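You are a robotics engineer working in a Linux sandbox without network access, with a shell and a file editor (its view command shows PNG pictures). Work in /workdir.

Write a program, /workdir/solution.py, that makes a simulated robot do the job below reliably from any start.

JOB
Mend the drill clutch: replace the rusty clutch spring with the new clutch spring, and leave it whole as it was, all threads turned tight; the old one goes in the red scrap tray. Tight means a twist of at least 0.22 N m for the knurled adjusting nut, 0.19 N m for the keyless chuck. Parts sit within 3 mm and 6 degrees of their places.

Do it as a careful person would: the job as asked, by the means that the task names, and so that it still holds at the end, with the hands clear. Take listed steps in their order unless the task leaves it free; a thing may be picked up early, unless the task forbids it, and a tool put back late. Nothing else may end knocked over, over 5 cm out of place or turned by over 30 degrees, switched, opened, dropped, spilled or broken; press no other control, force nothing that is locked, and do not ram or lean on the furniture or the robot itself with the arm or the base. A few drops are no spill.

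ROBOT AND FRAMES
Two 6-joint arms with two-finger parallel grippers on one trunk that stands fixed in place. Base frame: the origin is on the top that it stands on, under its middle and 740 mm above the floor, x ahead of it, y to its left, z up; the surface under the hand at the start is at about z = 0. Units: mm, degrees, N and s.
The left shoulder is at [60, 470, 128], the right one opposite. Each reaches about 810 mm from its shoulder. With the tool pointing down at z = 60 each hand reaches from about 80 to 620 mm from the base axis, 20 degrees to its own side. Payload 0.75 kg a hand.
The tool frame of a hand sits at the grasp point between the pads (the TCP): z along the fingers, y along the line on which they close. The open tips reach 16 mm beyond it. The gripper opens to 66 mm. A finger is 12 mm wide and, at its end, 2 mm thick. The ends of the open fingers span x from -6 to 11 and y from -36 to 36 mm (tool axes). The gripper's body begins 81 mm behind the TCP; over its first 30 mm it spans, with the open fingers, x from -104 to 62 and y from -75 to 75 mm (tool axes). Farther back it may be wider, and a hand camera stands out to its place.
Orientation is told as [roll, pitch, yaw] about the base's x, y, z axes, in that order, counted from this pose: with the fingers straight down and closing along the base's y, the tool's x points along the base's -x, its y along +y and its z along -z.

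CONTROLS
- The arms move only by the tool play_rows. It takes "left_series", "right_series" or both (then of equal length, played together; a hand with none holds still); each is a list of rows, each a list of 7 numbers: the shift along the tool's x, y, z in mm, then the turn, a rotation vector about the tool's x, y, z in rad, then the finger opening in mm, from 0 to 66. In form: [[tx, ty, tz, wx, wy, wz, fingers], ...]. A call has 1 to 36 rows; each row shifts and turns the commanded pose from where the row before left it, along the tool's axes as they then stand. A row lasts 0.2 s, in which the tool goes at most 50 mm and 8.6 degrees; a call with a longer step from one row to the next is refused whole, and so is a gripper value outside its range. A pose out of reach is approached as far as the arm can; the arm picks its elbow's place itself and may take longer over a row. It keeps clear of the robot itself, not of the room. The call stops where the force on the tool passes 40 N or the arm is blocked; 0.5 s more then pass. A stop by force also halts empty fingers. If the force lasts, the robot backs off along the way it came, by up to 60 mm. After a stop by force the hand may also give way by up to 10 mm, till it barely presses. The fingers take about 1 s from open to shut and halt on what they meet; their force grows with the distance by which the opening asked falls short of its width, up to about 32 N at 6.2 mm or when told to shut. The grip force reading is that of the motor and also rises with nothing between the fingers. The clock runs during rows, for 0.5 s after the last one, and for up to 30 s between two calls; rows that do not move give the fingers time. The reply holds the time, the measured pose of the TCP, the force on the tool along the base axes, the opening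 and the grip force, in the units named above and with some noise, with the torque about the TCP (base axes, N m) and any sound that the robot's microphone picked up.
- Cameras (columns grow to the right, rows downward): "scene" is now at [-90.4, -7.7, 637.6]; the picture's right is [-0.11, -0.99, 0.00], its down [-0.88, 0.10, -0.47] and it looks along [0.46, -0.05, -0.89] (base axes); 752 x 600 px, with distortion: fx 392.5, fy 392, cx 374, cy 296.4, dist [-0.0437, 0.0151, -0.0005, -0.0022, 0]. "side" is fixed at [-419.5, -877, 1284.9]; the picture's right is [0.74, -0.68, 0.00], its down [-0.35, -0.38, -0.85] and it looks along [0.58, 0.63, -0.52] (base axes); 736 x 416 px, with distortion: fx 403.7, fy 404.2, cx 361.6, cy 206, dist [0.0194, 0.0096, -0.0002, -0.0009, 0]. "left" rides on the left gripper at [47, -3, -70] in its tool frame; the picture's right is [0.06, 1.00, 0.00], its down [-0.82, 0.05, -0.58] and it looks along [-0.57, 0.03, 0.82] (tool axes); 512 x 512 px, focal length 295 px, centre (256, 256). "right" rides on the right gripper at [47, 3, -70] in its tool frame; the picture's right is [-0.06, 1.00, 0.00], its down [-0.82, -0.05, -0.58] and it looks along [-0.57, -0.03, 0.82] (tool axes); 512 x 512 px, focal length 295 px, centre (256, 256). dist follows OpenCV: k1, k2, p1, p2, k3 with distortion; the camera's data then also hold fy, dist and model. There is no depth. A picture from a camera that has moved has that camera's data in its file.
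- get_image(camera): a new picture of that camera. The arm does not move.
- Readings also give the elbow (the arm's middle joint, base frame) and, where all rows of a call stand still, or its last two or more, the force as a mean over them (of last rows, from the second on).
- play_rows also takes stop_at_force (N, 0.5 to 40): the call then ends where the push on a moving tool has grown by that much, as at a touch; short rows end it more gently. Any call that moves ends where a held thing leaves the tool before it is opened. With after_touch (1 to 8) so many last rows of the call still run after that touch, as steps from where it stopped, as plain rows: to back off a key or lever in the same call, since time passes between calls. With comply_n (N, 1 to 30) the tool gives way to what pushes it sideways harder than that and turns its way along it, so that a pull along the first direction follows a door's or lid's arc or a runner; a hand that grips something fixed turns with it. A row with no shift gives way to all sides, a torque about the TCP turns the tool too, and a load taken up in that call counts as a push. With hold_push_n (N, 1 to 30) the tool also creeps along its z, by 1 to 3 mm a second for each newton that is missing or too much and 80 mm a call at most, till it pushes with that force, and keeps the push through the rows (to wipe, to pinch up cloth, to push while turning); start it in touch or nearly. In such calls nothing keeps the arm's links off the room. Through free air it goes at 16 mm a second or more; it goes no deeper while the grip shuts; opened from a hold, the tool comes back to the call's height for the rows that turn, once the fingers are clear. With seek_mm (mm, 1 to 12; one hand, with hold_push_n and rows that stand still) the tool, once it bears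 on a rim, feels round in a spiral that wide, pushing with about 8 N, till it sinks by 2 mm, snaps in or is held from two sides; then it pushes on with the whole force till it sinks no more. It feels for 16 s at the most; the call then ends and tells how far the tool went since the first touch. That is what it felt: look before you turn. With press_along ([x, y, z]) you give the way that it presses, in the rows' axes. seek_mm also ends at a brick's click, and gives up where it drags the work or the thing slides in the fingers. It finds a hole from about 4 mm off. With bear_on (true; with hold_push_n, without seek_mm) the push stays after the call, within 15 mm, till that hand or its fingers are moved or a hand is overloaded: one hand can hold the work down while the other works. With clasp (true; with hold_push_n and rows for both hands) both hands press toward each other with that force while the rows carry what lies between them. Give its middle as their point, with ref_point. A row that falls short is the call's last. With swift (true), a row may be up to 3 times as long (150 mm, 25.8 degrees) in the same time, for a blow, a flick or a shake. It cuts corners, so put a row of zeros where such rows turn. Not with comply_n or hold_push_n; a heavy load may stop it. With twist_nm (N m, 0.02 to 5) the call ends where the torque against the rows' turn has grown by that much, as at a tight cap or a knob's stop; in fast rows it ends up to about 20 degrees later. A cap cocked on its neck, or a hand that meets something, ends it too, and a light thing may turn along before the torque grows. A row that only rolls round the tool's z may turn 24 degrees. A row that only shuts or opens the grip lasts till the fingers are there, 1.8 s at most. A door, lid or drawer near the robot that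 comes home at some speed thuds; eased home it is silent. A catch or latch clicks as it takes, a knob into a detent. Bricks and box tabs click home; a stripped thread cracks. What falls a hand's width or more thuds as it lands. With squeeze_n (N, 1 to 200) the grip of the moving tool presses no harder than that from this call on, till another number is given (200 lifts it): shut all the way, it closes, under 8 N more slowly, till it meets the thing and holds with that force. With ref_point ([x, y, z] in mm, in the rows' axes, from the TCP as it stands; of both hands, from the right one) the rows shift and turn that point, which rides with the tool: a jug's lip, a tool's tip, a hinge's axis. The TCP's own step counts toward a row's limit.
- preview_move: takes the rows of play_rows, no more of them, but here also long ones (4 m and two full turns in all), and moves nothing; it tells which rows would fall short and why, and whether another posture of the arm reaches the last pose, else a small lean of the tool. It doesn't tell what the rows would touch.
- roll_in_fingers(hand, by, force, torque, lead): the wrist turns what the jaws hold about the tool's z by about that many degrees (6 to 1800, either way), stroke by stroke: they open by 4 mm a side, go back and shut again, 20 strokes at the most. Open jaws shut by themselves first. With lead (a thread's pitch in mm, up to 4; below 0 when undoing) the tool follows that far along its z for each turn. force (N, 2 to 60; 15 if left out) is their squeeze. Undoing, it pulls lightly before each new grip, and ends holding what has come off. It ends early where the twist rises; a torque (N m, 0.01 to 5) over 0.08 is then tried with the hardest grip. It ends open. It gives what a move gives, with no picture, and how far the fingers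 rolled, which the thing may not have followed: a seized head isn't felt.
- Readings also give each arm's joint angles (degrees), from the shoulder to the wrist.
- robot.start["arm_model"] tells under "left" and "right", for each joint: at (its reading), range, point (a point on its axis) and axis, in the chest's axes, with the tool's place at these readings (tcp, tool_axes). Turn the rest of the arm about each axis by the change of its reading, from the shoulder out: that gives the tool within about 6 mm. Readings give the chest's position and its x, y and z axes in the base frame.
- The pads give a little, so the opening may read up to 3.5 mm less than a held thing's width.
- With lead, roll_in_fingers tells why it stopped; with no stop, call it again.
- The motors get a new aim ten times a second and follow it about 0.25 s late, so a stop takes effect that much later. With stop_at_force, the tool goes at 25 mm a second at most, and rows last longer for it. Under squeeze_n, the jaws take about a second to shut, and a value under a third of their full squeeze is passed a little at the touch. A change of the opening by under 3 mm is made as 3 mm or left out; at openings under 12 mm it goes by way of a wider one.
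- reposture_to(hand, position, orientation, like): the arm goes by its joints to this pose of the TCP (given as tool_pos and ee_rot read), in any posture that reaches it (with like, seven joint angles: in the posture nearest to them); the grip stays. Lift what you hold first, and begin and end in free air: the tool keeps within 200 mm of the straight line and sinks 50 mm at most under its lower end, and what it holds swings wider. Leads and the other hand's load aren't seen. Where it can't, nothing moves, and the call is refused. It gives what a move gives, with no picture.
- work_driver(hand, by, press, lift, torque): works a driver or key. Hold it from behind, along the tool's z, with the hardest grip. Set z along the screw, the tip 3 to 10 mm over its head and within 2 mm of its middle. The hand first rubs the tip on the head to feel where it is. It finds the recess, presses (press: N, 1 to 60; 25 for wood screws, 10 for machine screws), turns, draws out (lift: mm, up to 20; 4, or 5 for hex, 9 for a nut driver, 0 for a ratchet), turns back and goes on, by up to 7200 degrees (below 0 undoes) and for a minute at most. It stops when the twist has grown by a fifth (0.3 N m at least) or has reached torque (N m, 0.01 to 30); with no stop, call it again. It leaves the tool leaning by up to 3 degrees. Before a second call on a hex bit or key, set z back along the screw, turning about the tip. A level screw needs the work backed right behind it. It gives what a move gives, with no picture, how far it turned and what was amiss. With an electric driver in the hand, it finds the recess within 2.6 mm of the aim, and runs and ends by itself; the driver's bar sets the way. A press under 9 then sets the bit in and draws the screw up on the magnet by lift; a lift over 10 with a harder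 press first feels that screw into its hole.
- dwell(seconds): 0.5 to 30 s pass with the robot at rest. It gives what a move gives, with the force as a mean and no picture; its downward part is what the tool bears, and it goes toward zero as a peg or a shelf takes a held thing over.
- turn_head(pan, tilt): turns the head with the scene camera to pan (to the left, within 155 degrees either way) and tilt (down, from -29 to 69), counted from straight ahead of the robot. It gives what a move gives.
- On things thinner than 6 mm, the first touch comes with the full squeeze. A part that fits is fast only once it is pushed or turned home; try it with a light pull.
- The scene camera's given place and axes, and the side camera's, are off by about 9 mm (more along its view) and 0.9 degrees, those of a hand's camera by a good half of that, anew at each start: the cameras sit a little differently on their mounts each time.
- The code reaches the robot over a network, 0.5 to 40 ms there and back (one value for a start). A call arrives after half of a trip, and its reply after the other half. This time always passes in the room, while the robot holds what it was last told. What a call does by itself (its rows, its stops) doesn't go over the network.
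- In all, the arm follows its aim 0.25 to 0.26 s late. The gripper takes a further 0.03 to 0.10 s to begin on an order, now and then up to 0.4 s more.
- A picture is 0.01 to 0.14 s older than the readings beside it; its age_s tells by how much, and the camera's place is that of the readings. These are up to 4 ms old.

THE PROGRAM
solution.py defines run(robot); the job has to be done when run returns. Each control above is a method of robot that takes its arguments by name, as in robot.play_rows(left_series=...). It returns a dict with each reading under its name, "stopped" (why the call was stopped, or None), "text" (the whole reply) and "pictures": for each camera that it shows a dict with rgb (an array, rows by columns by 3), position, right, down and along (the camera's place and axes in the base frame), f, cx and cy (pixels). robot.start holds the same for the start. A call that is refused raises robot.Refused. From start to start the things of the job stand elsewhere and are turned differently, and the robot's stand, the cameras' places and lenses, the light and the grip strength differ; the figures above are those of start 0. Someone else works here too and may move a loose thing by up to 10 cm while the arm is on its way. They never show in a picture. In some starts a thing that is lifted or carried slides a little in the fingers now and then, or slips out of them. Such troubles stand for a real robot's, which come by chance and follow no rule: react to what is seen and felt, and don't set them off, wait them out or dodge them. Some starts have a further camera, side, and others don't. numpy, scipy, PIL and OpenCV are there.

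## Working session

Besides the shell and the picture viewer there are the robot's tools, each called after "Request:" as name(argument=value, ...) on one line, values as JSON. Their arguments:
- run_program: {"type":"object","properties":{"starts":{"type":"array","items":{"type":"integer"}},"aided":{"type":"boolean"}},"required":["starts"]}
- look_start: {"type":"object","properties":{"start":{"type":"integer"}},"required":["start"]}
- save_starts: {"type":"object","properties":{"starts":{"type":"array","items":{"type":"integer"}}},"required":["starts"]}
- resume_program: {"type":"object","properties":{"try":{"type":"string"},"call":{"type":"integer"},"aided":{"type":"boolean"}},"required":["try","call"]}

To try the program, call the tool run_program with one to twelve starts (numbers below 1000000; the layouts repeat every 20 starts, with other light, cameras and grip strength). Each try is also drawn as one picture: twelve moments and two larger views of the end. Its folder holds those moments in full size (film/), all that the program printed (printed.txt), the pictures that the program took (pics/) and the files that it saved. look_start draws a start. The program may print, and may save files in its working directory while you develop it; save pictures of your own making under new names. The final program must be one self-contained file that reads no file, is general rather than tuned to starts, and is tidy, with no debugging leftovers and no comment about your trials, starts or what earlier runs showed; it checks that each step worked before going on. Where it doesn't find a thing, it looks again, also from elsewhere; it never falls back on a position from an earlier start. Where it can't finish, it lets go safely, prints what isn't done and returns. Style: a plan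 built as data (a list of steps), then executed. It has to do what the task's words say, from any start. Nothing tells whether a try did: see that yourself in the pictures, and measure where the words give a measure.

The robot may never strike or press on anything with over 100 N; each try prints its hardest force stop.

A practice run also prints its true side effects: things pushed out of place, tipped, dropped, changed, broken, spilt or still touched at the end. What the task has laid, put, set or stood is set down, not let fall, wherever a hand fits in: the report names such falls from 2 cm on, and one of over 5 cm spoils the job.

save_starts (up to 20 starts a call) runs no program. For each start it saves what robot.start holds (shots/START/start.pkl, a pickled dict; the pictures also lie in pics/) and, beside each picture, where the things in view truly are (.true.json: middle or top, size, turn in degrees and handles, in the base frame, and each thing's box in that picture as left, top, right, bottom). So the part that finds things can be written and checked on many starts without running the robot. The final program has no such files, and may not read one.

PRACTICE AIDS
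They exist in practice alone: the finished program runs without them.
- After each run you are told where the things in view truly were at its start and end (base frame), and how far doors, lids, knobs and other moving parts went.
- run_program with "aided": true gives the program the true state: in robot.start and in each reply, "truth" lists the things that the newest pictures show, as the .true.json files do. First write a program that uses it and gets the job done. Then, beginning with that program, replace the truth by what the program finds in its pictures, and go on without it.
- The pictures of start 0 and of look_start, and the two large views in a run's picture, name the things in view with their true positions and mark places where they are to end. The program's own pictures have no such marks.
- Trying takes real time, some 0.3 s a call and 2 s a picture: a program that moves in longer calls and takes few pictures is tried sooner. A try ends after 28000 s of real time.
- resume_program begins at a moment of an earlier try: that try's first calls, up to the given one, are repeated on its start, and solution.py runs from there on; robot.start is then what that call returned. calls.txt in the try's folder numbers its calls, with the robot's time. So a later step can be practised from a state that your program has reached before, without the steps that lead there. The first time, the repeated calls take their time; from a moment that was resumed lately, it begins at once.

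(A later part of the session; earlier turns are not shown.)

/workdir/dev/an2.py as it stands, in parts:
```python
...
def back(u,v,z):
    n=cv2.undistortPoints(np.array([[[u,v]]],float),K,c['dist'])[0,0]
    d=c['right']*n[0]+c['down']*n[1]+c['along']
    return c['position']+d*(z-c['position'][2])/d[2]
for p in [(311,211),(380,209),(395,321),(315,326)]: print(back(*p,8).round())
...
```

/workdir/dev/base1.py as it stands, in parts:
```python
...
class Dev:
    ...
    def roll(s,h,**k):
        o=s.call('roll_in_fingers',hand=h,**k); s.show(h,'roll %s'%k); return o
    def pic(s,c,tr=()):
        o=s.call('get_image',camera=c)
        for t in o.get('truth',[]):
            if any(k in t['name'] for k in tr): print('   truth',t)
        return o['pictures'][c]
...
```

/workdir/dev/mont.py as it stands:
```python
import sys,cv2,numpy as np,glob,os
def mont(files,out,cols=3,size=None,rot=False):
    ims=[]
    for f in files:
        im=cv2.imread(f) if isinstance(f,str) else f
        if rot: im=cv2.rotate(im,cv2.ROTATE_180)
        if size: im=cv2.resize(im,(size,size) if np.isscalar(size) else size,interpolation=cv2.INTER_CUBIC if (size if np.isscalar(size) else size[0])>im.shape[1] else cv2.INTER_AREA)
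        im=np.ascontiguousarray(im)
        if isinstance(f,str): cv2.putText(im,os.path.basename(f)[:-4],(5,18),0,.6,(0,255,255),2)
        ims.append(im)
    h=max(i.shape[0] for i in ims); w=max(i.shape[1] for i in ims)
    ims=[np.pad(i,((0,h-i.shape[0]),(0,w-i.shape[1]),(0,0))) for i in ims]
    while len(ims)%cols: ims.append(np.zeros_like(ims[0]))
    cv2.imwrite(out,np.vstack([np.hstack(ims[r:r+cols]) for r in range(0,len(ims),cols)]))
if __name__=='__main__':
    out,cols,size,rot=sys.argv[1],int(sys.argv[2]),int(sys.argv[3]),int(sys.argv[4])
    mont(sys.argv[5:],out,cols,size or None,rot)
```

View /workdir/pics/a.png

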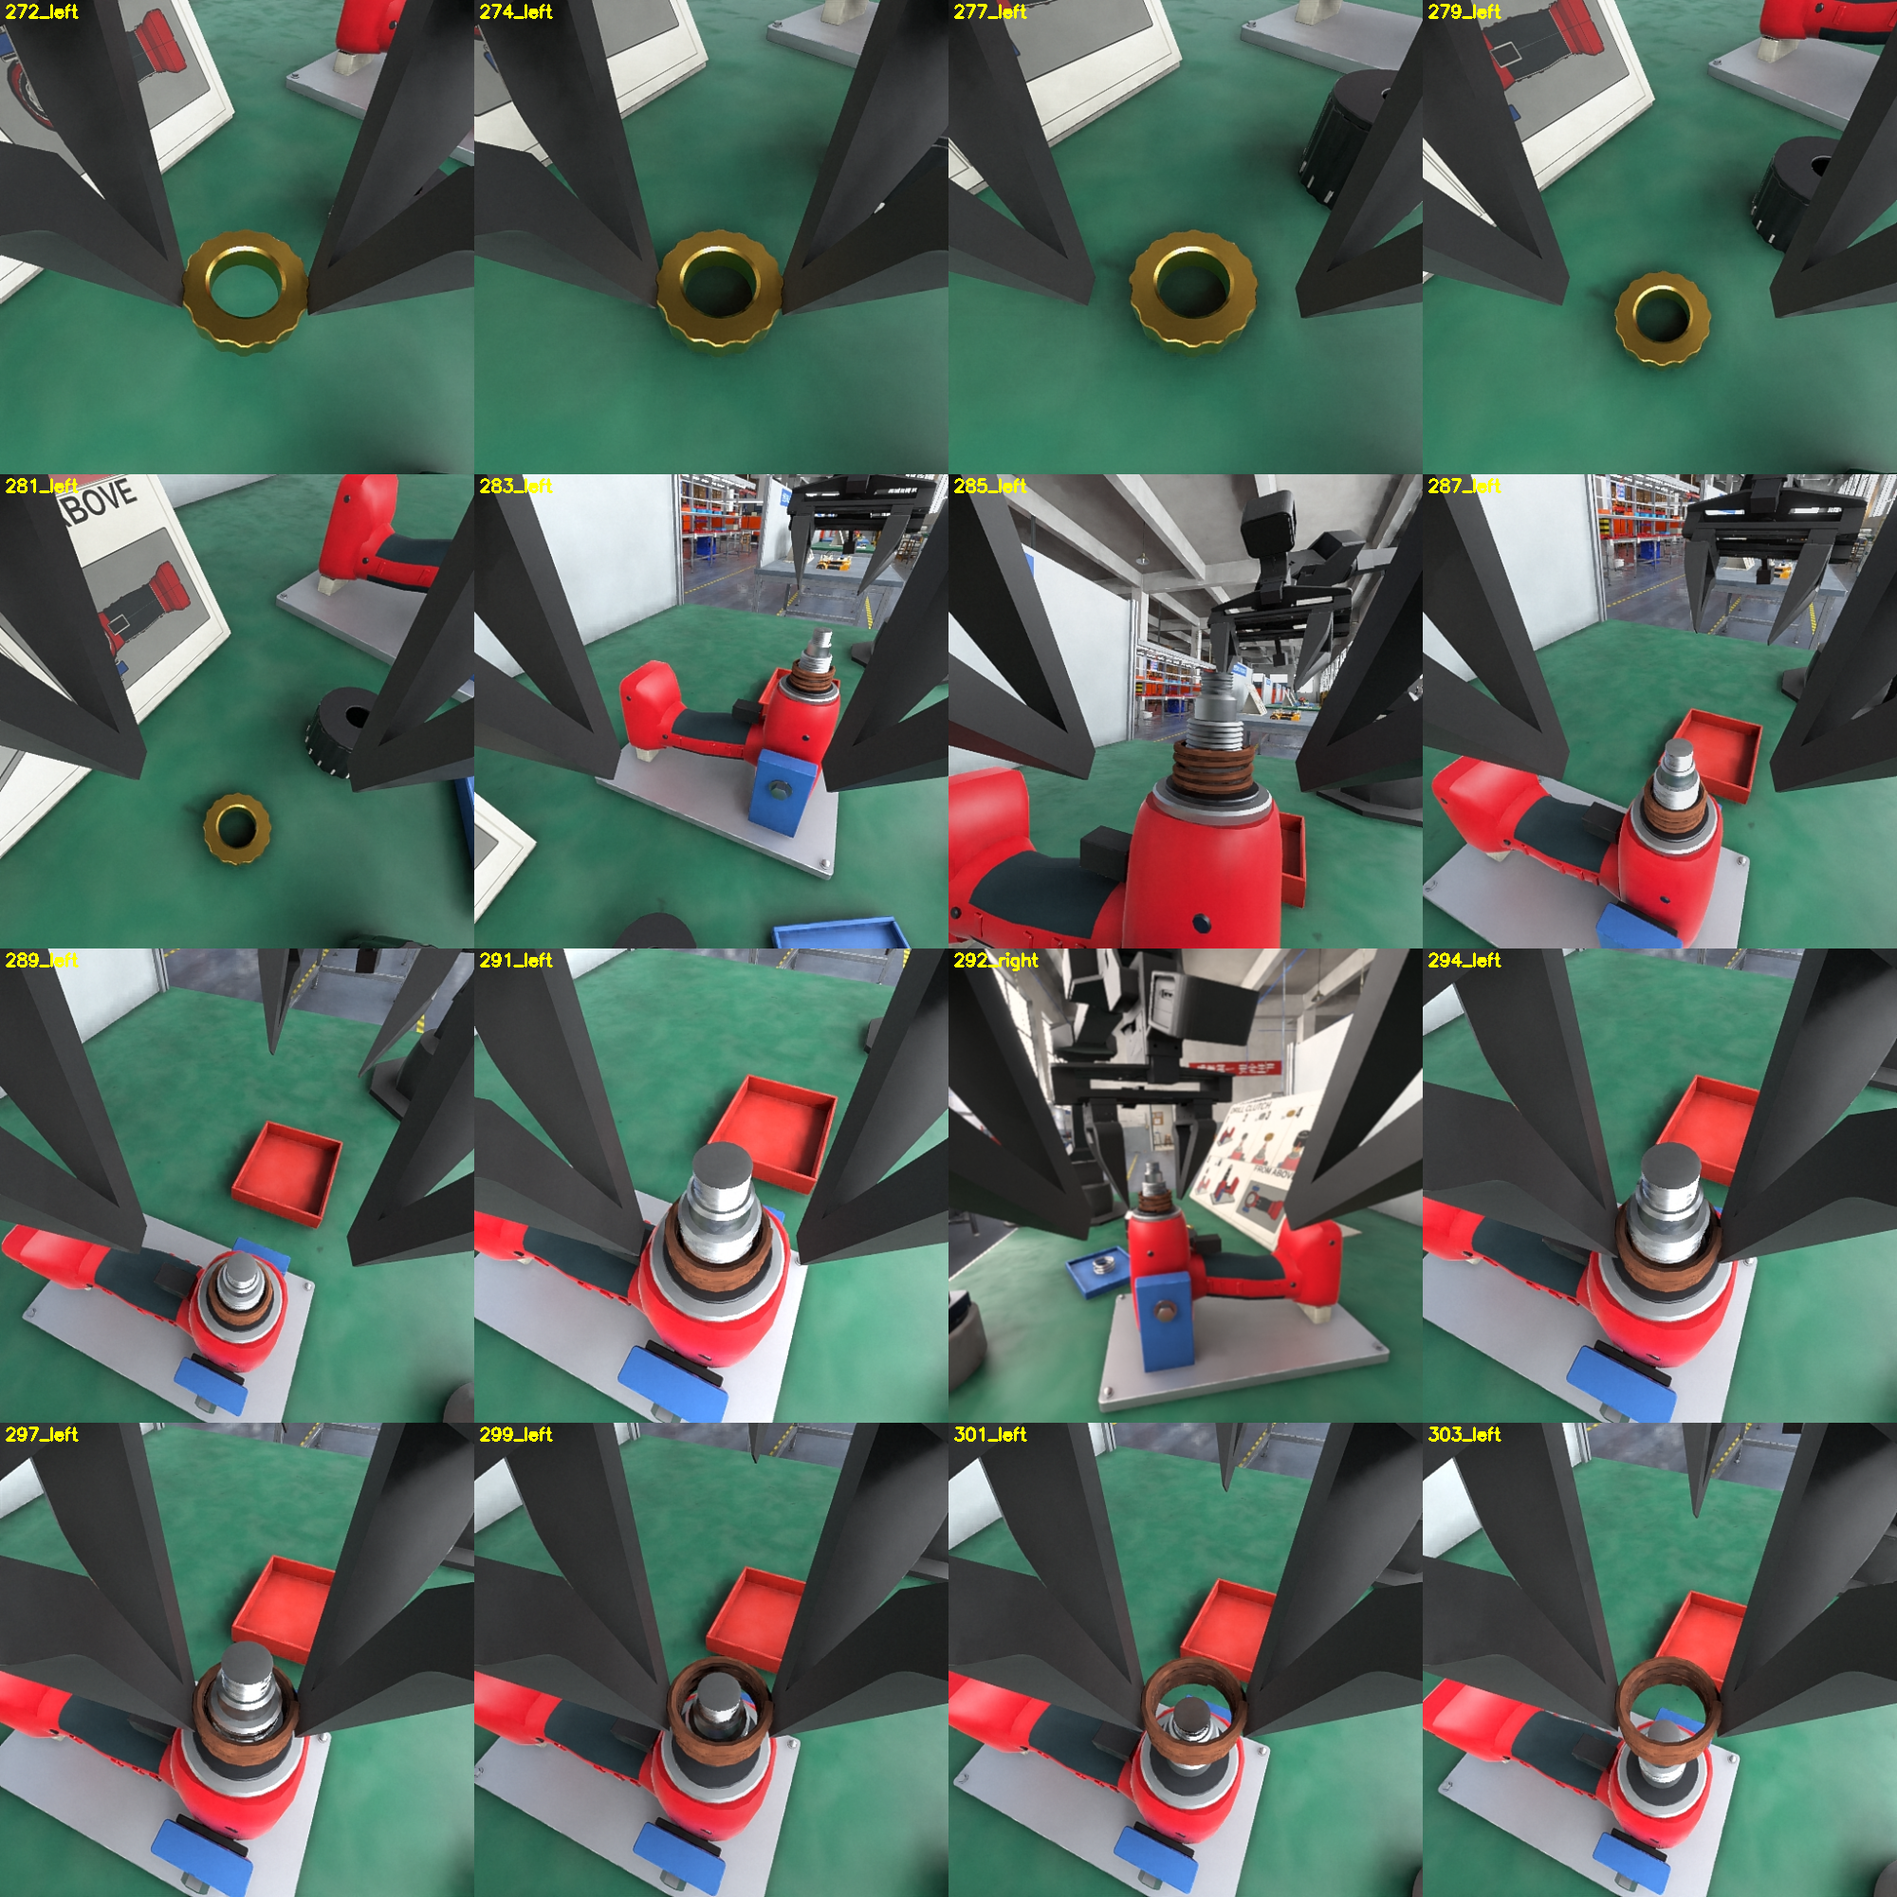

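View /workdir/pics/b.png

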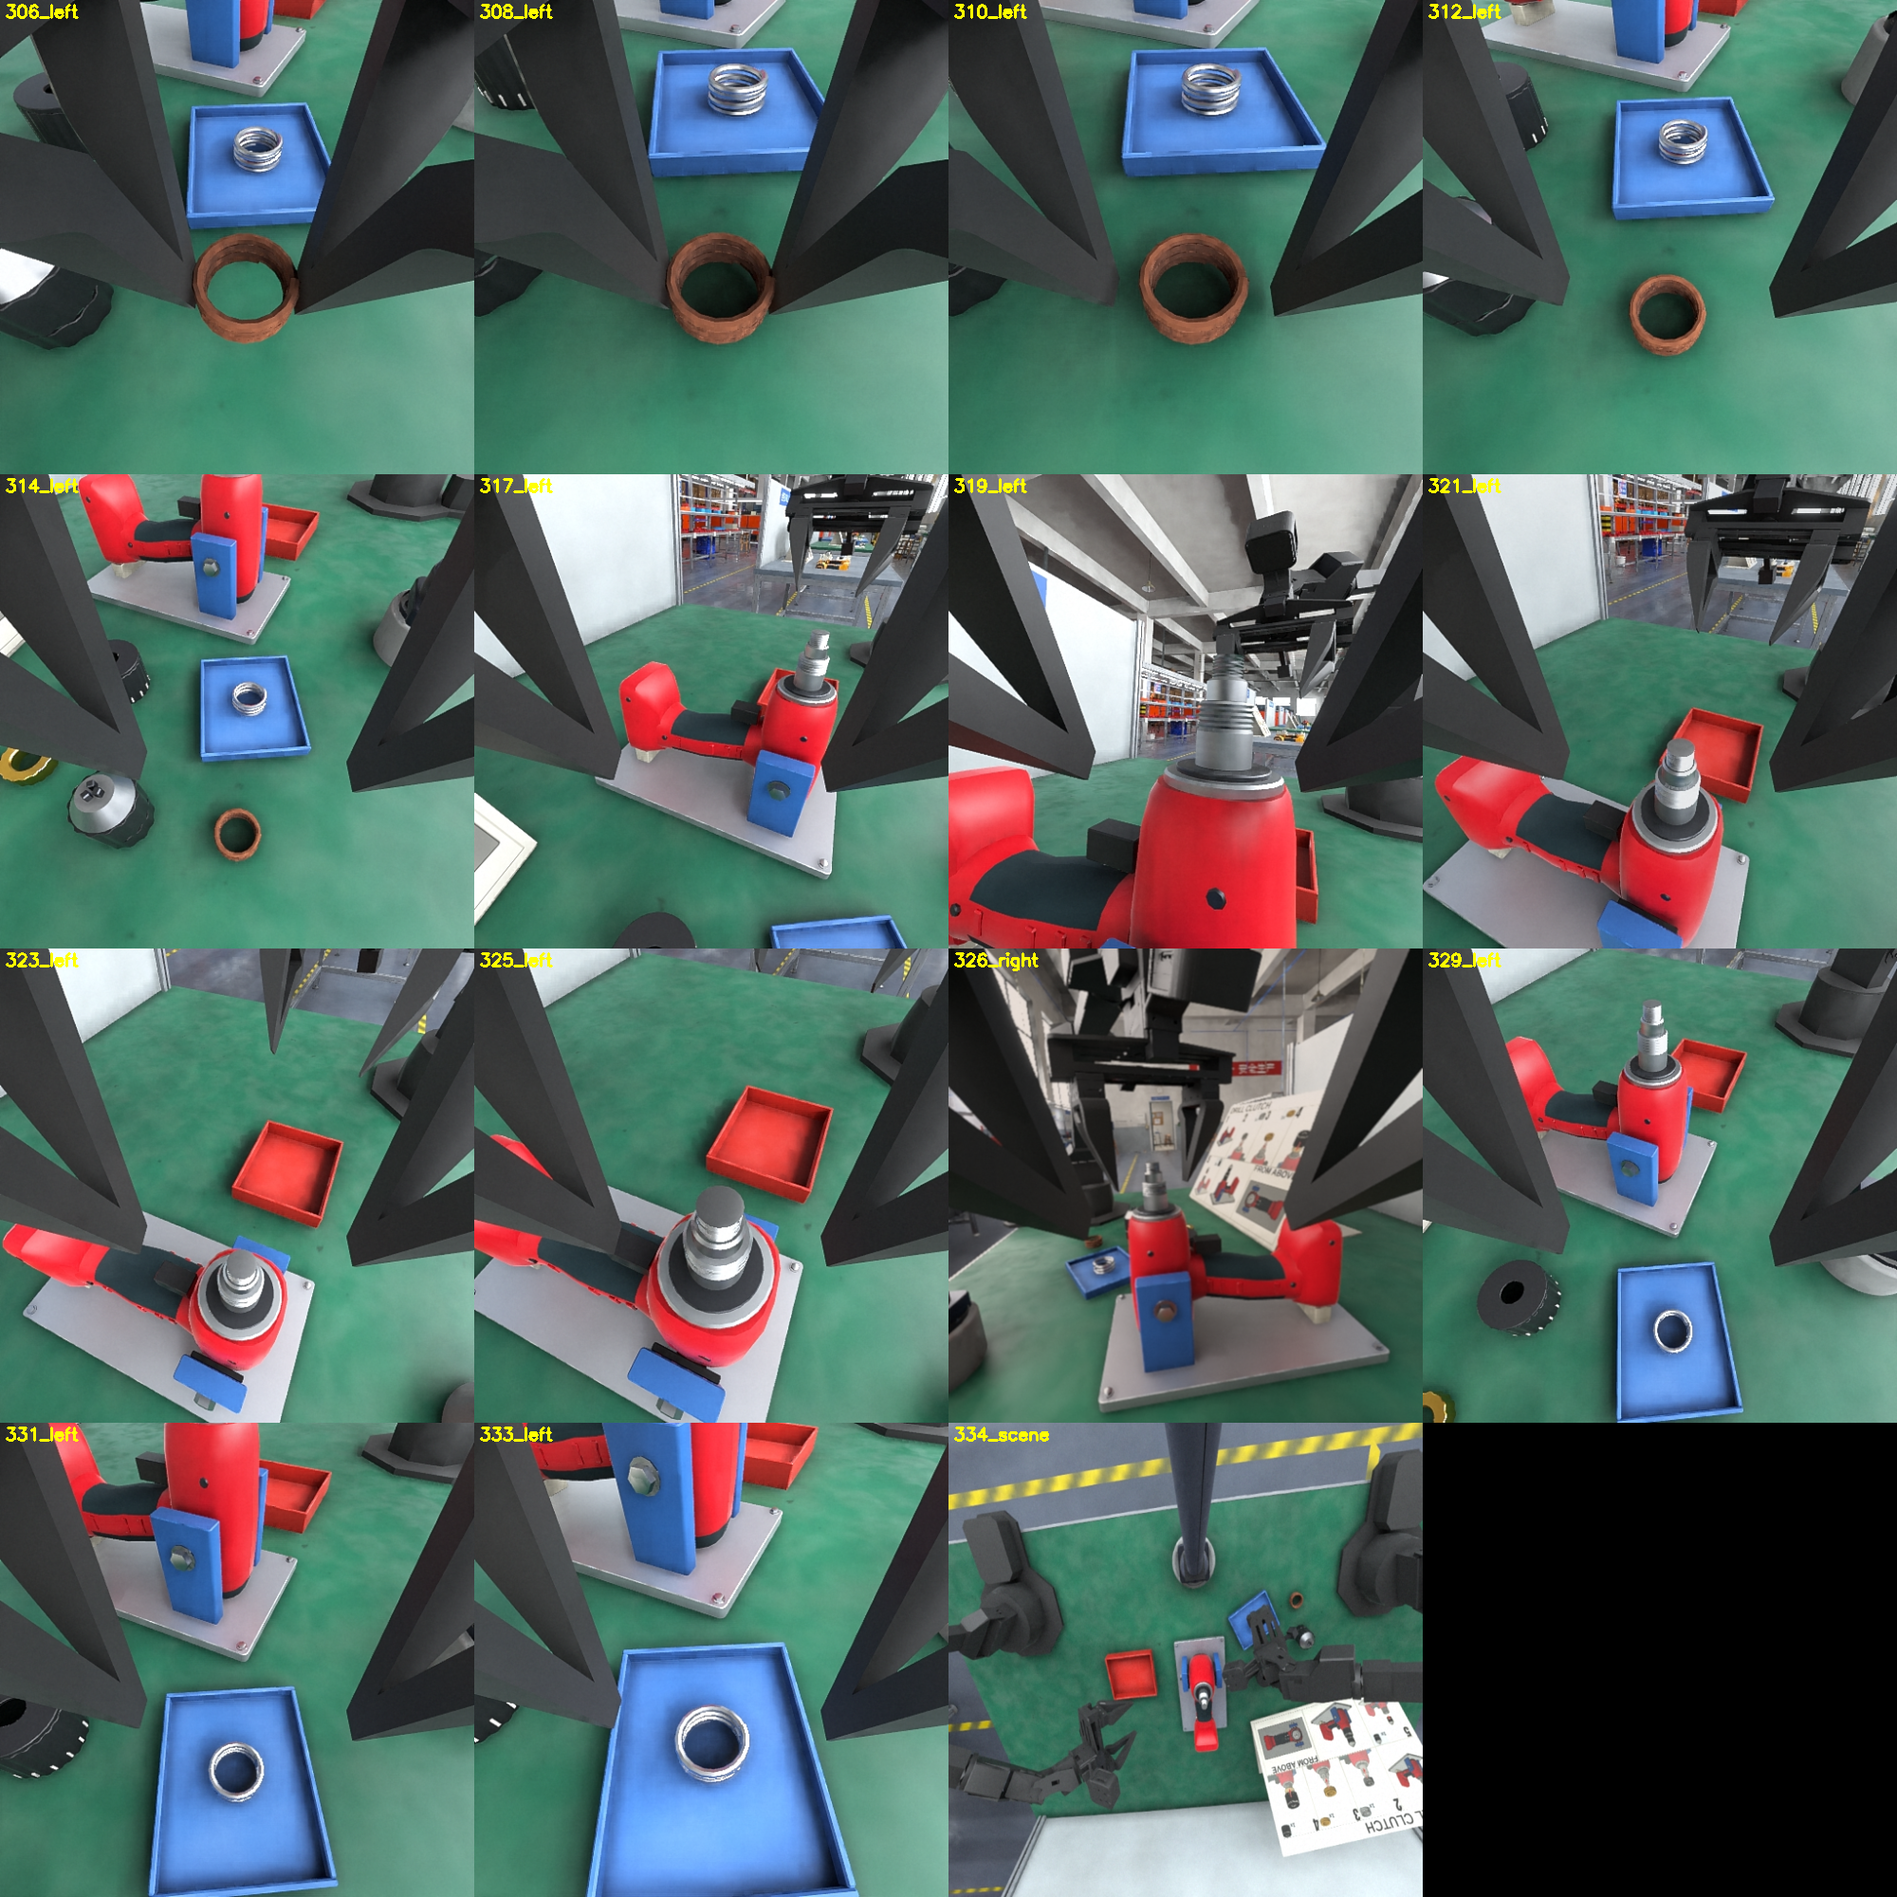

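```bash
cd /workdir; python3 -c "
import cv2,numpy as np
a=cv2.rotate(cv2.imread('runs/009_start0/pics/333_left.png'),cv2.ROTATE_180)[0:220,80:330]
b=cv2.rotate(cv2.imread('runs/009_start0/pics/325_left.png'),cv2.ROTATE_180)[250:512,130:380]
c=cv2.rotate(cv2.imread('runs/009_start0/pics/326_right.png'),cv2.ROTATE_180)[250:512,130:380]
d=cv2.rotate(cv2.imread('runs/009_start0/pics/319_left.png'),cv2.ROTATE_180)[170:400,170:420]
import sys; sys.path.insert(0,'dev')
from mont import mont
mont([cv2.resize(i,None,fx=3,fy=3,interpolation=cv2.INTER_NEAREST) for i in (a,b,c,d)],'pics/a.png',2)
"
```

```text
(no output)
```

View /workdir/pics/a.png

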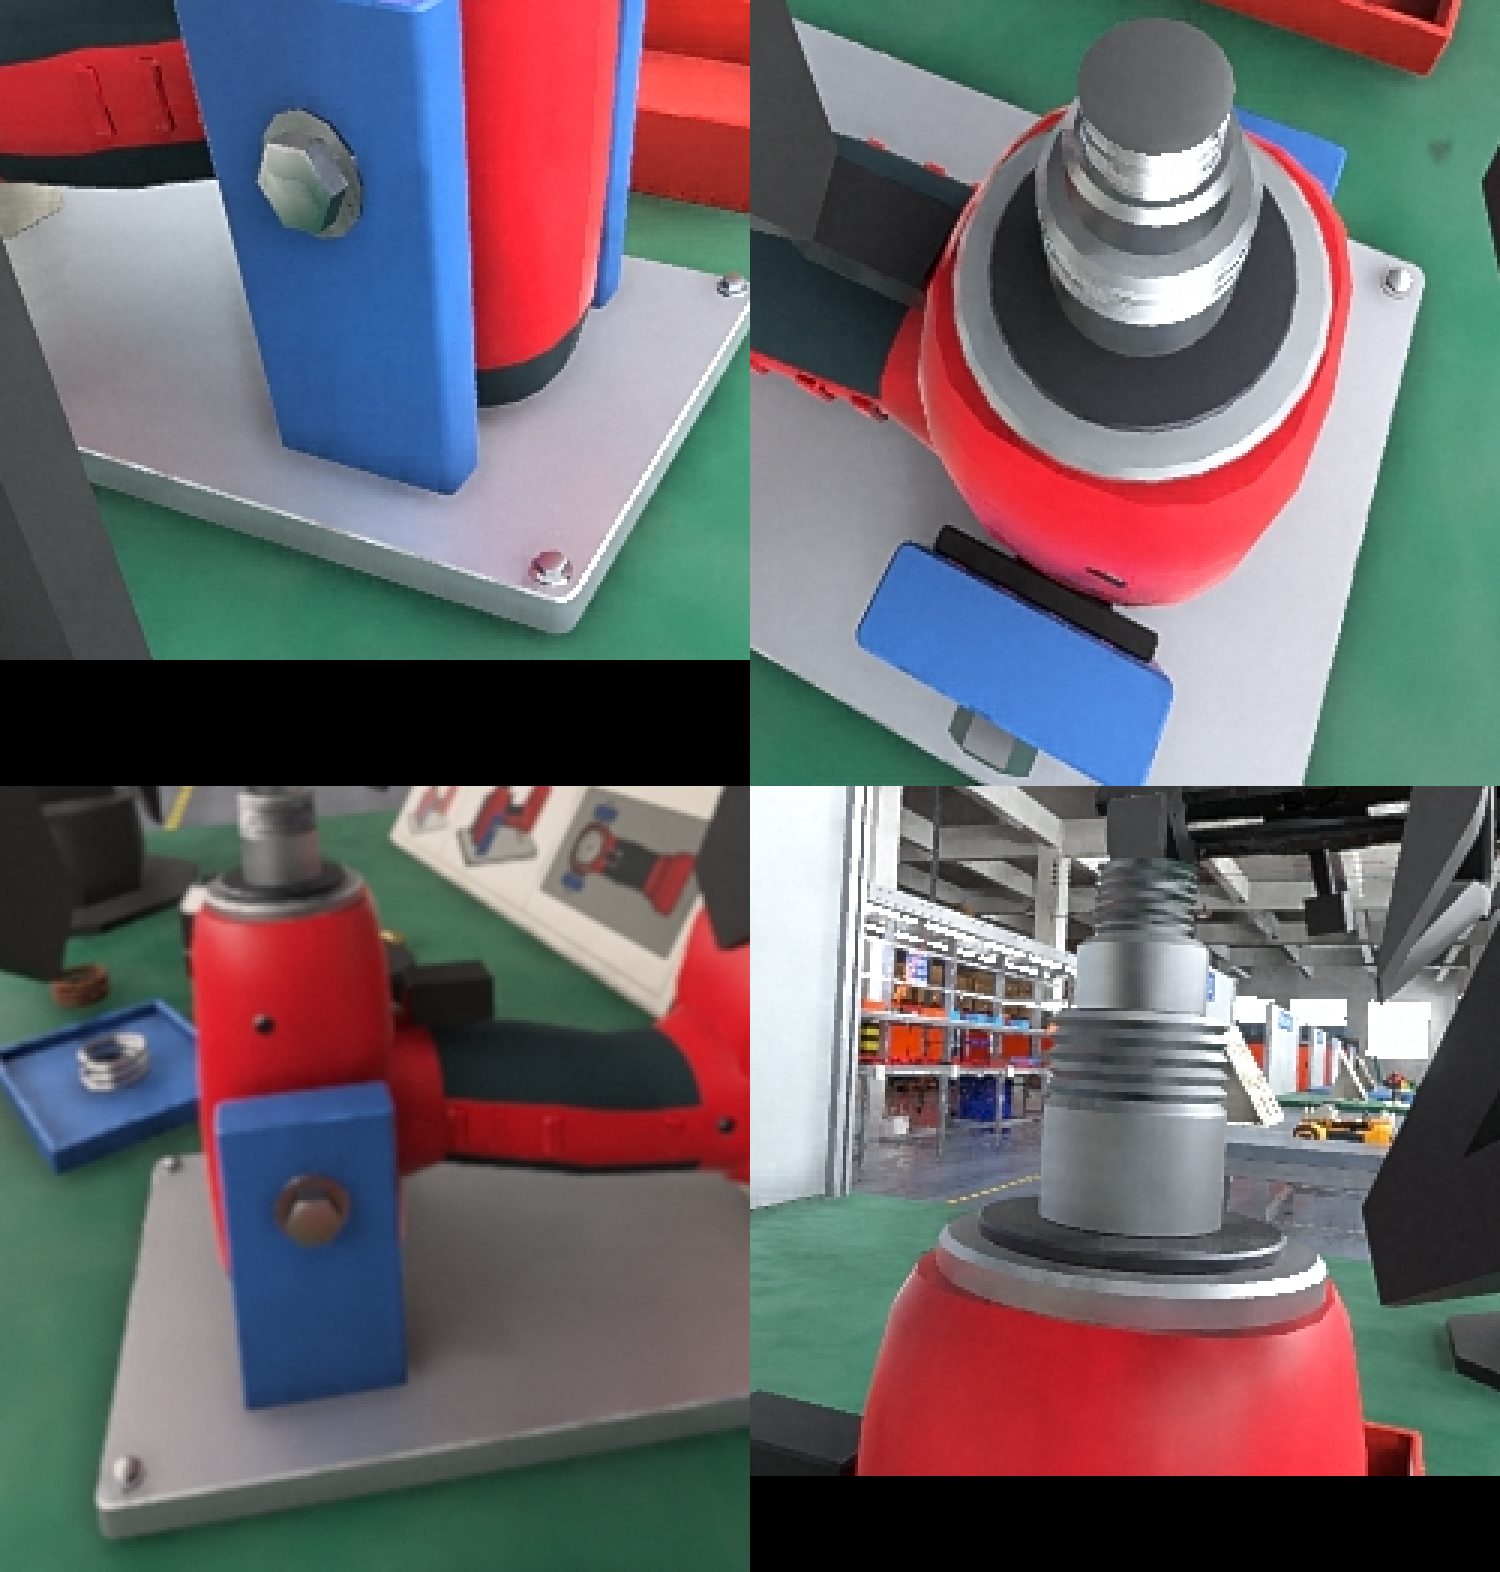

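```bash
cd /workdir/dev; cat > vis0.py <<'EOF'
import numpy as np, cv2
from scipy.spatial.transform import Rotation as Rot

def pose(R=np.eye(3), p=(0,0,0)):
    T=np.eye(4); T[:3,:3]=R; T[:3,3]=p; return T
def inv(T): return pose(T[:3,:3].T,-T[:3,:3].T@T[:3,3])
def apply(T,X): return np.asarray(X,float)@T[:3,:3].T+T[:3,3]
def rotv(v): return Rot.from_rotvec(v).as_matrix()
def twist(x): return pose(rotv(x[3:]),x[:3])
def untwist(T): return np.r_[T[:3,3],Rot.from_matrix(T[:3,:3]).as_rotvec()]
def ramp(x,a,b): return np.clip((x-a)/(b-a),0,1)

class Picture:
    def __init__(s,d):
        s.rgb=np.asarray(d['rgb']).astype(np.float32)
        s.f,s.c=d['f'],np.array([d['cx'],d['cy']])
        s.told=pose(Rot.from_matrix(np.array([d['right'],d['down'],d['along']]).T).as_matrix(),d['position'])
        r,g,b=cv2.split(cv2.GaussianBlur(s.rgb,(0,0),0.7))
        a=(g-r)/(g+r+12); bb=(b-g)/(b+g+12); v=(r+g+b)/3
        s.a,s.b,s.v=a,bb,v
        c={}
        c['green']=ramp(a,.13,.2)*ramp(bb,.02,-.03)
        c['blue']=ramp(bb,.09,.16)*ramp(a,.05,.12)
        c['red']=ramp(a,-.28,-.38)
        c['grey']=ramp(np.abs(a),.2,.13)*ramp(np.abs(bb),.16,.1)*ramp(v,60,80)
        for k in list(c): c['not '+k]=1-c[k]
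        s.cls=c
    def project(s,X): return s.c+s.f*X[...,:2]/np.maximum(X[...,2:],1e-3)
    def sample(s,im,uv):
        return cv2.remap(im,uv[...,0].astype(np.float32),uv[...,1].astype(np.float32),cv2.INTER_LINEAR,borderMode=cv2.BORDER_REPLICATE)

def outline(V,eye,gap):
    """Points on the silhouette of the convex hull of V: index pairs and shares."""
    D=V-eye; D/=np.linalg.norm(D,axis=1)[:,None]
    w=D.mean(0); w/=np.linalg.norm(w)
    u=np.cross(w,[0.31,0.52,0.79]); u/=np.linalg.norm(u)
    P=np.c_[D@u,D@np.cross(w,u)]/np.maximum(D@w,.02)[:,None]
    h=cv2.convexHull((P*1000).astype(np.float32),returnPoints=False).ravel()
    i,j=h,np.roll(h,-1)
    L=np.linalg.norm(D[i]-D[j],axis=1); cum=np.r_[0,np.cumsum(L)]
    t=np.arange(gap/2,cum[-1],gap); k=np.searchsorted(cum,t)-1
    return i[k],j[k],(t-cum[k])/L[k]

def edges(pic,T,V,inside,outside,reach,gap=4):
    """T: object->camera."""
    i,j,t=outline(V,inv(T)[:3,3],gap/pic.f)
    X=V[i]+(V[j]-V[i])*t[:,None]
    C=apply(T,X); uv=pic.project(C)
    d=pic.project(apply(T,X+1e-3*(V[j]-V[i])))-uv
    n=np.c_[d[:,1],-d[:,0]]/np.linalg.norm(d,axis=1)[:,None]
    ok=(C[:,2]>10)&(uv>3).all(1)&(uv<np.array(pic.rgb.shape[1::-1])-4).all(1)
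    i,j,t,X,uv,n=[a[ok] for a in (i,j,t,X,uv,n)]
    if not len(X): return None
    s=np.arange(-reach-4,reach+5)
    P=uv[:,None]+n[:,None]*s[None,:,None]
    A=pic.sample(pic.cls[inside],P); B=pic.sample(pic.cls[outside],P)
    m=len(s)
    sc=(A[:,0:m-8]+A[:,1:m-7]+A[:,2:m-6])*(B[:,6:m-2]+B[:,7:m-1]+B[:,8:m])/9
    col=pic.sample(pic.rgb,P)
    step=np.linalg.norm(col[:,5:m-3]-col[:,3:m-5],axis=2)
    step=step/(step.max(1,keepdims=True)+1e-6)
    val=(sc>.6)*(sc+.5*step)*(1-.3*np.abs(s[4:-4])/reach)
    k=val.argmax(1); good=val.max(1)>0
    e=uv+n*s[4:-4][k][:,None]
    for _ in range(2):
        q=np.arange(-3.5,3.6,.5)
        col=pic.sample(pic.rgb,e[:,None]+n[:,None]*q[None,:,None])
        ci,co=col[:,:3].mean(1),col[:,-3:].mean(1); dd=co-ci
        y=np.clip(np.einsum('nkc,nc->nk',col-ci[:,None],dd)/(np.sum(dd*dd,1)+1e-6)[:,None],0,1)
        e=e+n*((.5-y[:,2:-2]).sum(1)*.5)[:,None]
    good&=(e>3).all(1)&(e<np.array(pic.rgb.shape[1::-1])-4).all(1)
    return dict(i=i[good],j=j[good],t=t[good],X=X[good],e=e[good],n=n[good],all=uv)

def rbox(x0,x1,y0,y1,z0,z1,r=0,ch=0):
    out=[]
    for z,ins in ((z0,0),(z1-ch,0),(z1,ch)):
        for cx,cy,a0 in ((x1-r,y1-r,0),(x0+r,y1-r,90),(x0+r,y0+r,180),(x1-r,y0+r,270)):
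            for a in np.radians(a0+np.array([0,30,60,90])):
                out.append([cx+(r-ins)*np.cos(a),cy+(r-ins)*np.sin(a),z])
    return np.array(out)
def lathe(*prof,n=36):
    a=np.arange(n)*2*np.pi/n
    return np.vstack([np.c_[r*np.cos(a),r*np.sin(a),np.full(n,z)] for r,z in prof])

def fit(pic,T0,solids,sig,reaches=(24,16,10,6,4,3),Ts=None):
    """camera pose in the object's frame; prior about T0 with sigmas sig (camera axes)"""
    T=T0.copy() if Ts is None else Ts.copy()
    W=np.diag(1/np.asarray(sig)**2)
    for reach in reaches:
        E=[edges(pic,inv(T),V,a,b,reach) for V,a,b in solids]
        Es=[e for e in E if e]
        if not Es: return None
        X,e,n=[np.vstack([q[k] for q in Es]) for k in 'Xen']
        for it in range(5):
            C=apply(inv(T),X); r=np.sum((pic.project(C)-e)*n,1)
            g=np.c_[n,-np.sum(n*C[:,:2],1)/C[:,2]]*pic.f/C[:,2:]
            J=-np.c_[g,np.cross(C,g)]
            sc=max(.5,reach/(2+it))
            w=1/(1+(r/sc)**2)**2/(1.0+(reach/4)**2)
            H=J.T@(J*w[:,None])
            T=T@twist(-np.linalg.solve(H+W,J.T@(w*r)+W@untwist(inv(T0)@T)))
    return T,H,r,E
def draw(pic,E,k=2):
    im=cv2.resize(pic.rgb[:,:,::-1].astype(np.uint8),None,fx=k,fy=k,interpolation=cv2.INTER_CUBIC)
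    for e in E:
        if not e: continue
        for p in e['all']: cv2.circle(im,tuple(np.round((p+.5)*k-.5).astype(int)),1,(255,0,255),-1)
        for p in e['e']: cv2.circle(im,tuple(np.round((p+.5)*k-.5).astype(int)),1,(0,255,255),-1)
    return cv2.rotate(im,cv2.ROTATE_180)
EOF
cat > an3.py <<'EOF'
from vis0 import *
import pickle,glob
from mont import mont
np.set_printoptions(precision=2,suppress=True,linewidth=200)
def load(runs):
    out=[]
    for r in runs:
        last=None
        for ent in pickle.load(open(r+'/log.pkl','rb')):
            name,k,o=ent[:3]
            if 'left_tool_pos' in o: last=o
            if name=='get_image' and k['camera']!='scene': out.append((k['camera'],o['pictures'][k['camera']],last))
    return out
if __name__=='__main__':
    D=load(['../runs/002_start0','../runs/004_start0','../runs/009_start0'])
    S=[(rbox(-50,200,-70,70,0,8,4,1),'grey','green'),(rbox(-22,22,35,49,8,88,2.5,1),'blue','not blue'),(rbox(-22,22,-49,-35,8,88,2.5,1),'blue','not blue'),
       (rbox(-45,65,-265,-135,0,25,1,0),'red','green')]
    ims=[]
    for i in [4,7,9,11,13,15,17,21,-5,-8,-3,-2]:
        h,d,o=D[i]; p=Picture(d); T0=inv(pose(p=[230,0,0]))@p.told
        T,H,r,E=fit(p,T0,S,[10,10,10,.05,.05,.05])
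        print(i,h,untwist(inv(T0)@T)*[1,1,1,57.3,57.3,57.3],len(r),np.median(np.abs(r)))
        ims.append(draw(p,E,1))
    mont(ims,'../pics/a.png',4)
EOF
python3 an3.py
```

```text
4 left [ 1.74 -3.11 14.22 -2.22  0.44 -0.27] 142 0.17368319654013398
7 left [-6.08  5.72  9.46 -1.13  0.52  0.6 ] 107 0.4756473762979136
9 left [-6.09 10.92 13.33 -0.28  0.25  1.36] 177 0.27413042343271227
11 left [-5.4  12.13 12.97 -0.13  0.18  1.42] 182 0.22702689954798905
13 left [-1.19  0.92 11.32 -1.04  1.29  2.15] 101 0.27714791775723924
15 left [ 7.2  -2.81  8.68 -2.37 -1.18  2.04] 127 0.7469601122073086
17 left [ 7.37  6.23 14.79 -0.28 -2.03 -0.37] 161 0.13295451362429944
21 right [13.78 -7.87  8.07  0.5  -2.11 -0.39] 156 0.4034382764179123
-5 left [ 2.39  1.01 12.44 -1.62 -0.95 -0.31] 175 0.15955044293095824
-8 left [ 6.98 -2.57  0.4   0.79  1.16  0.16] 13 0.15720354270661357
-3 left [-0.84  1.55 11.11 -1.18 -0.57 -0.47] 133 0.2407788419277168
-2 left [ 0.72  1.1  16.41 -1.42 -0.57 -0.72] 164 0.22875662984267586
```

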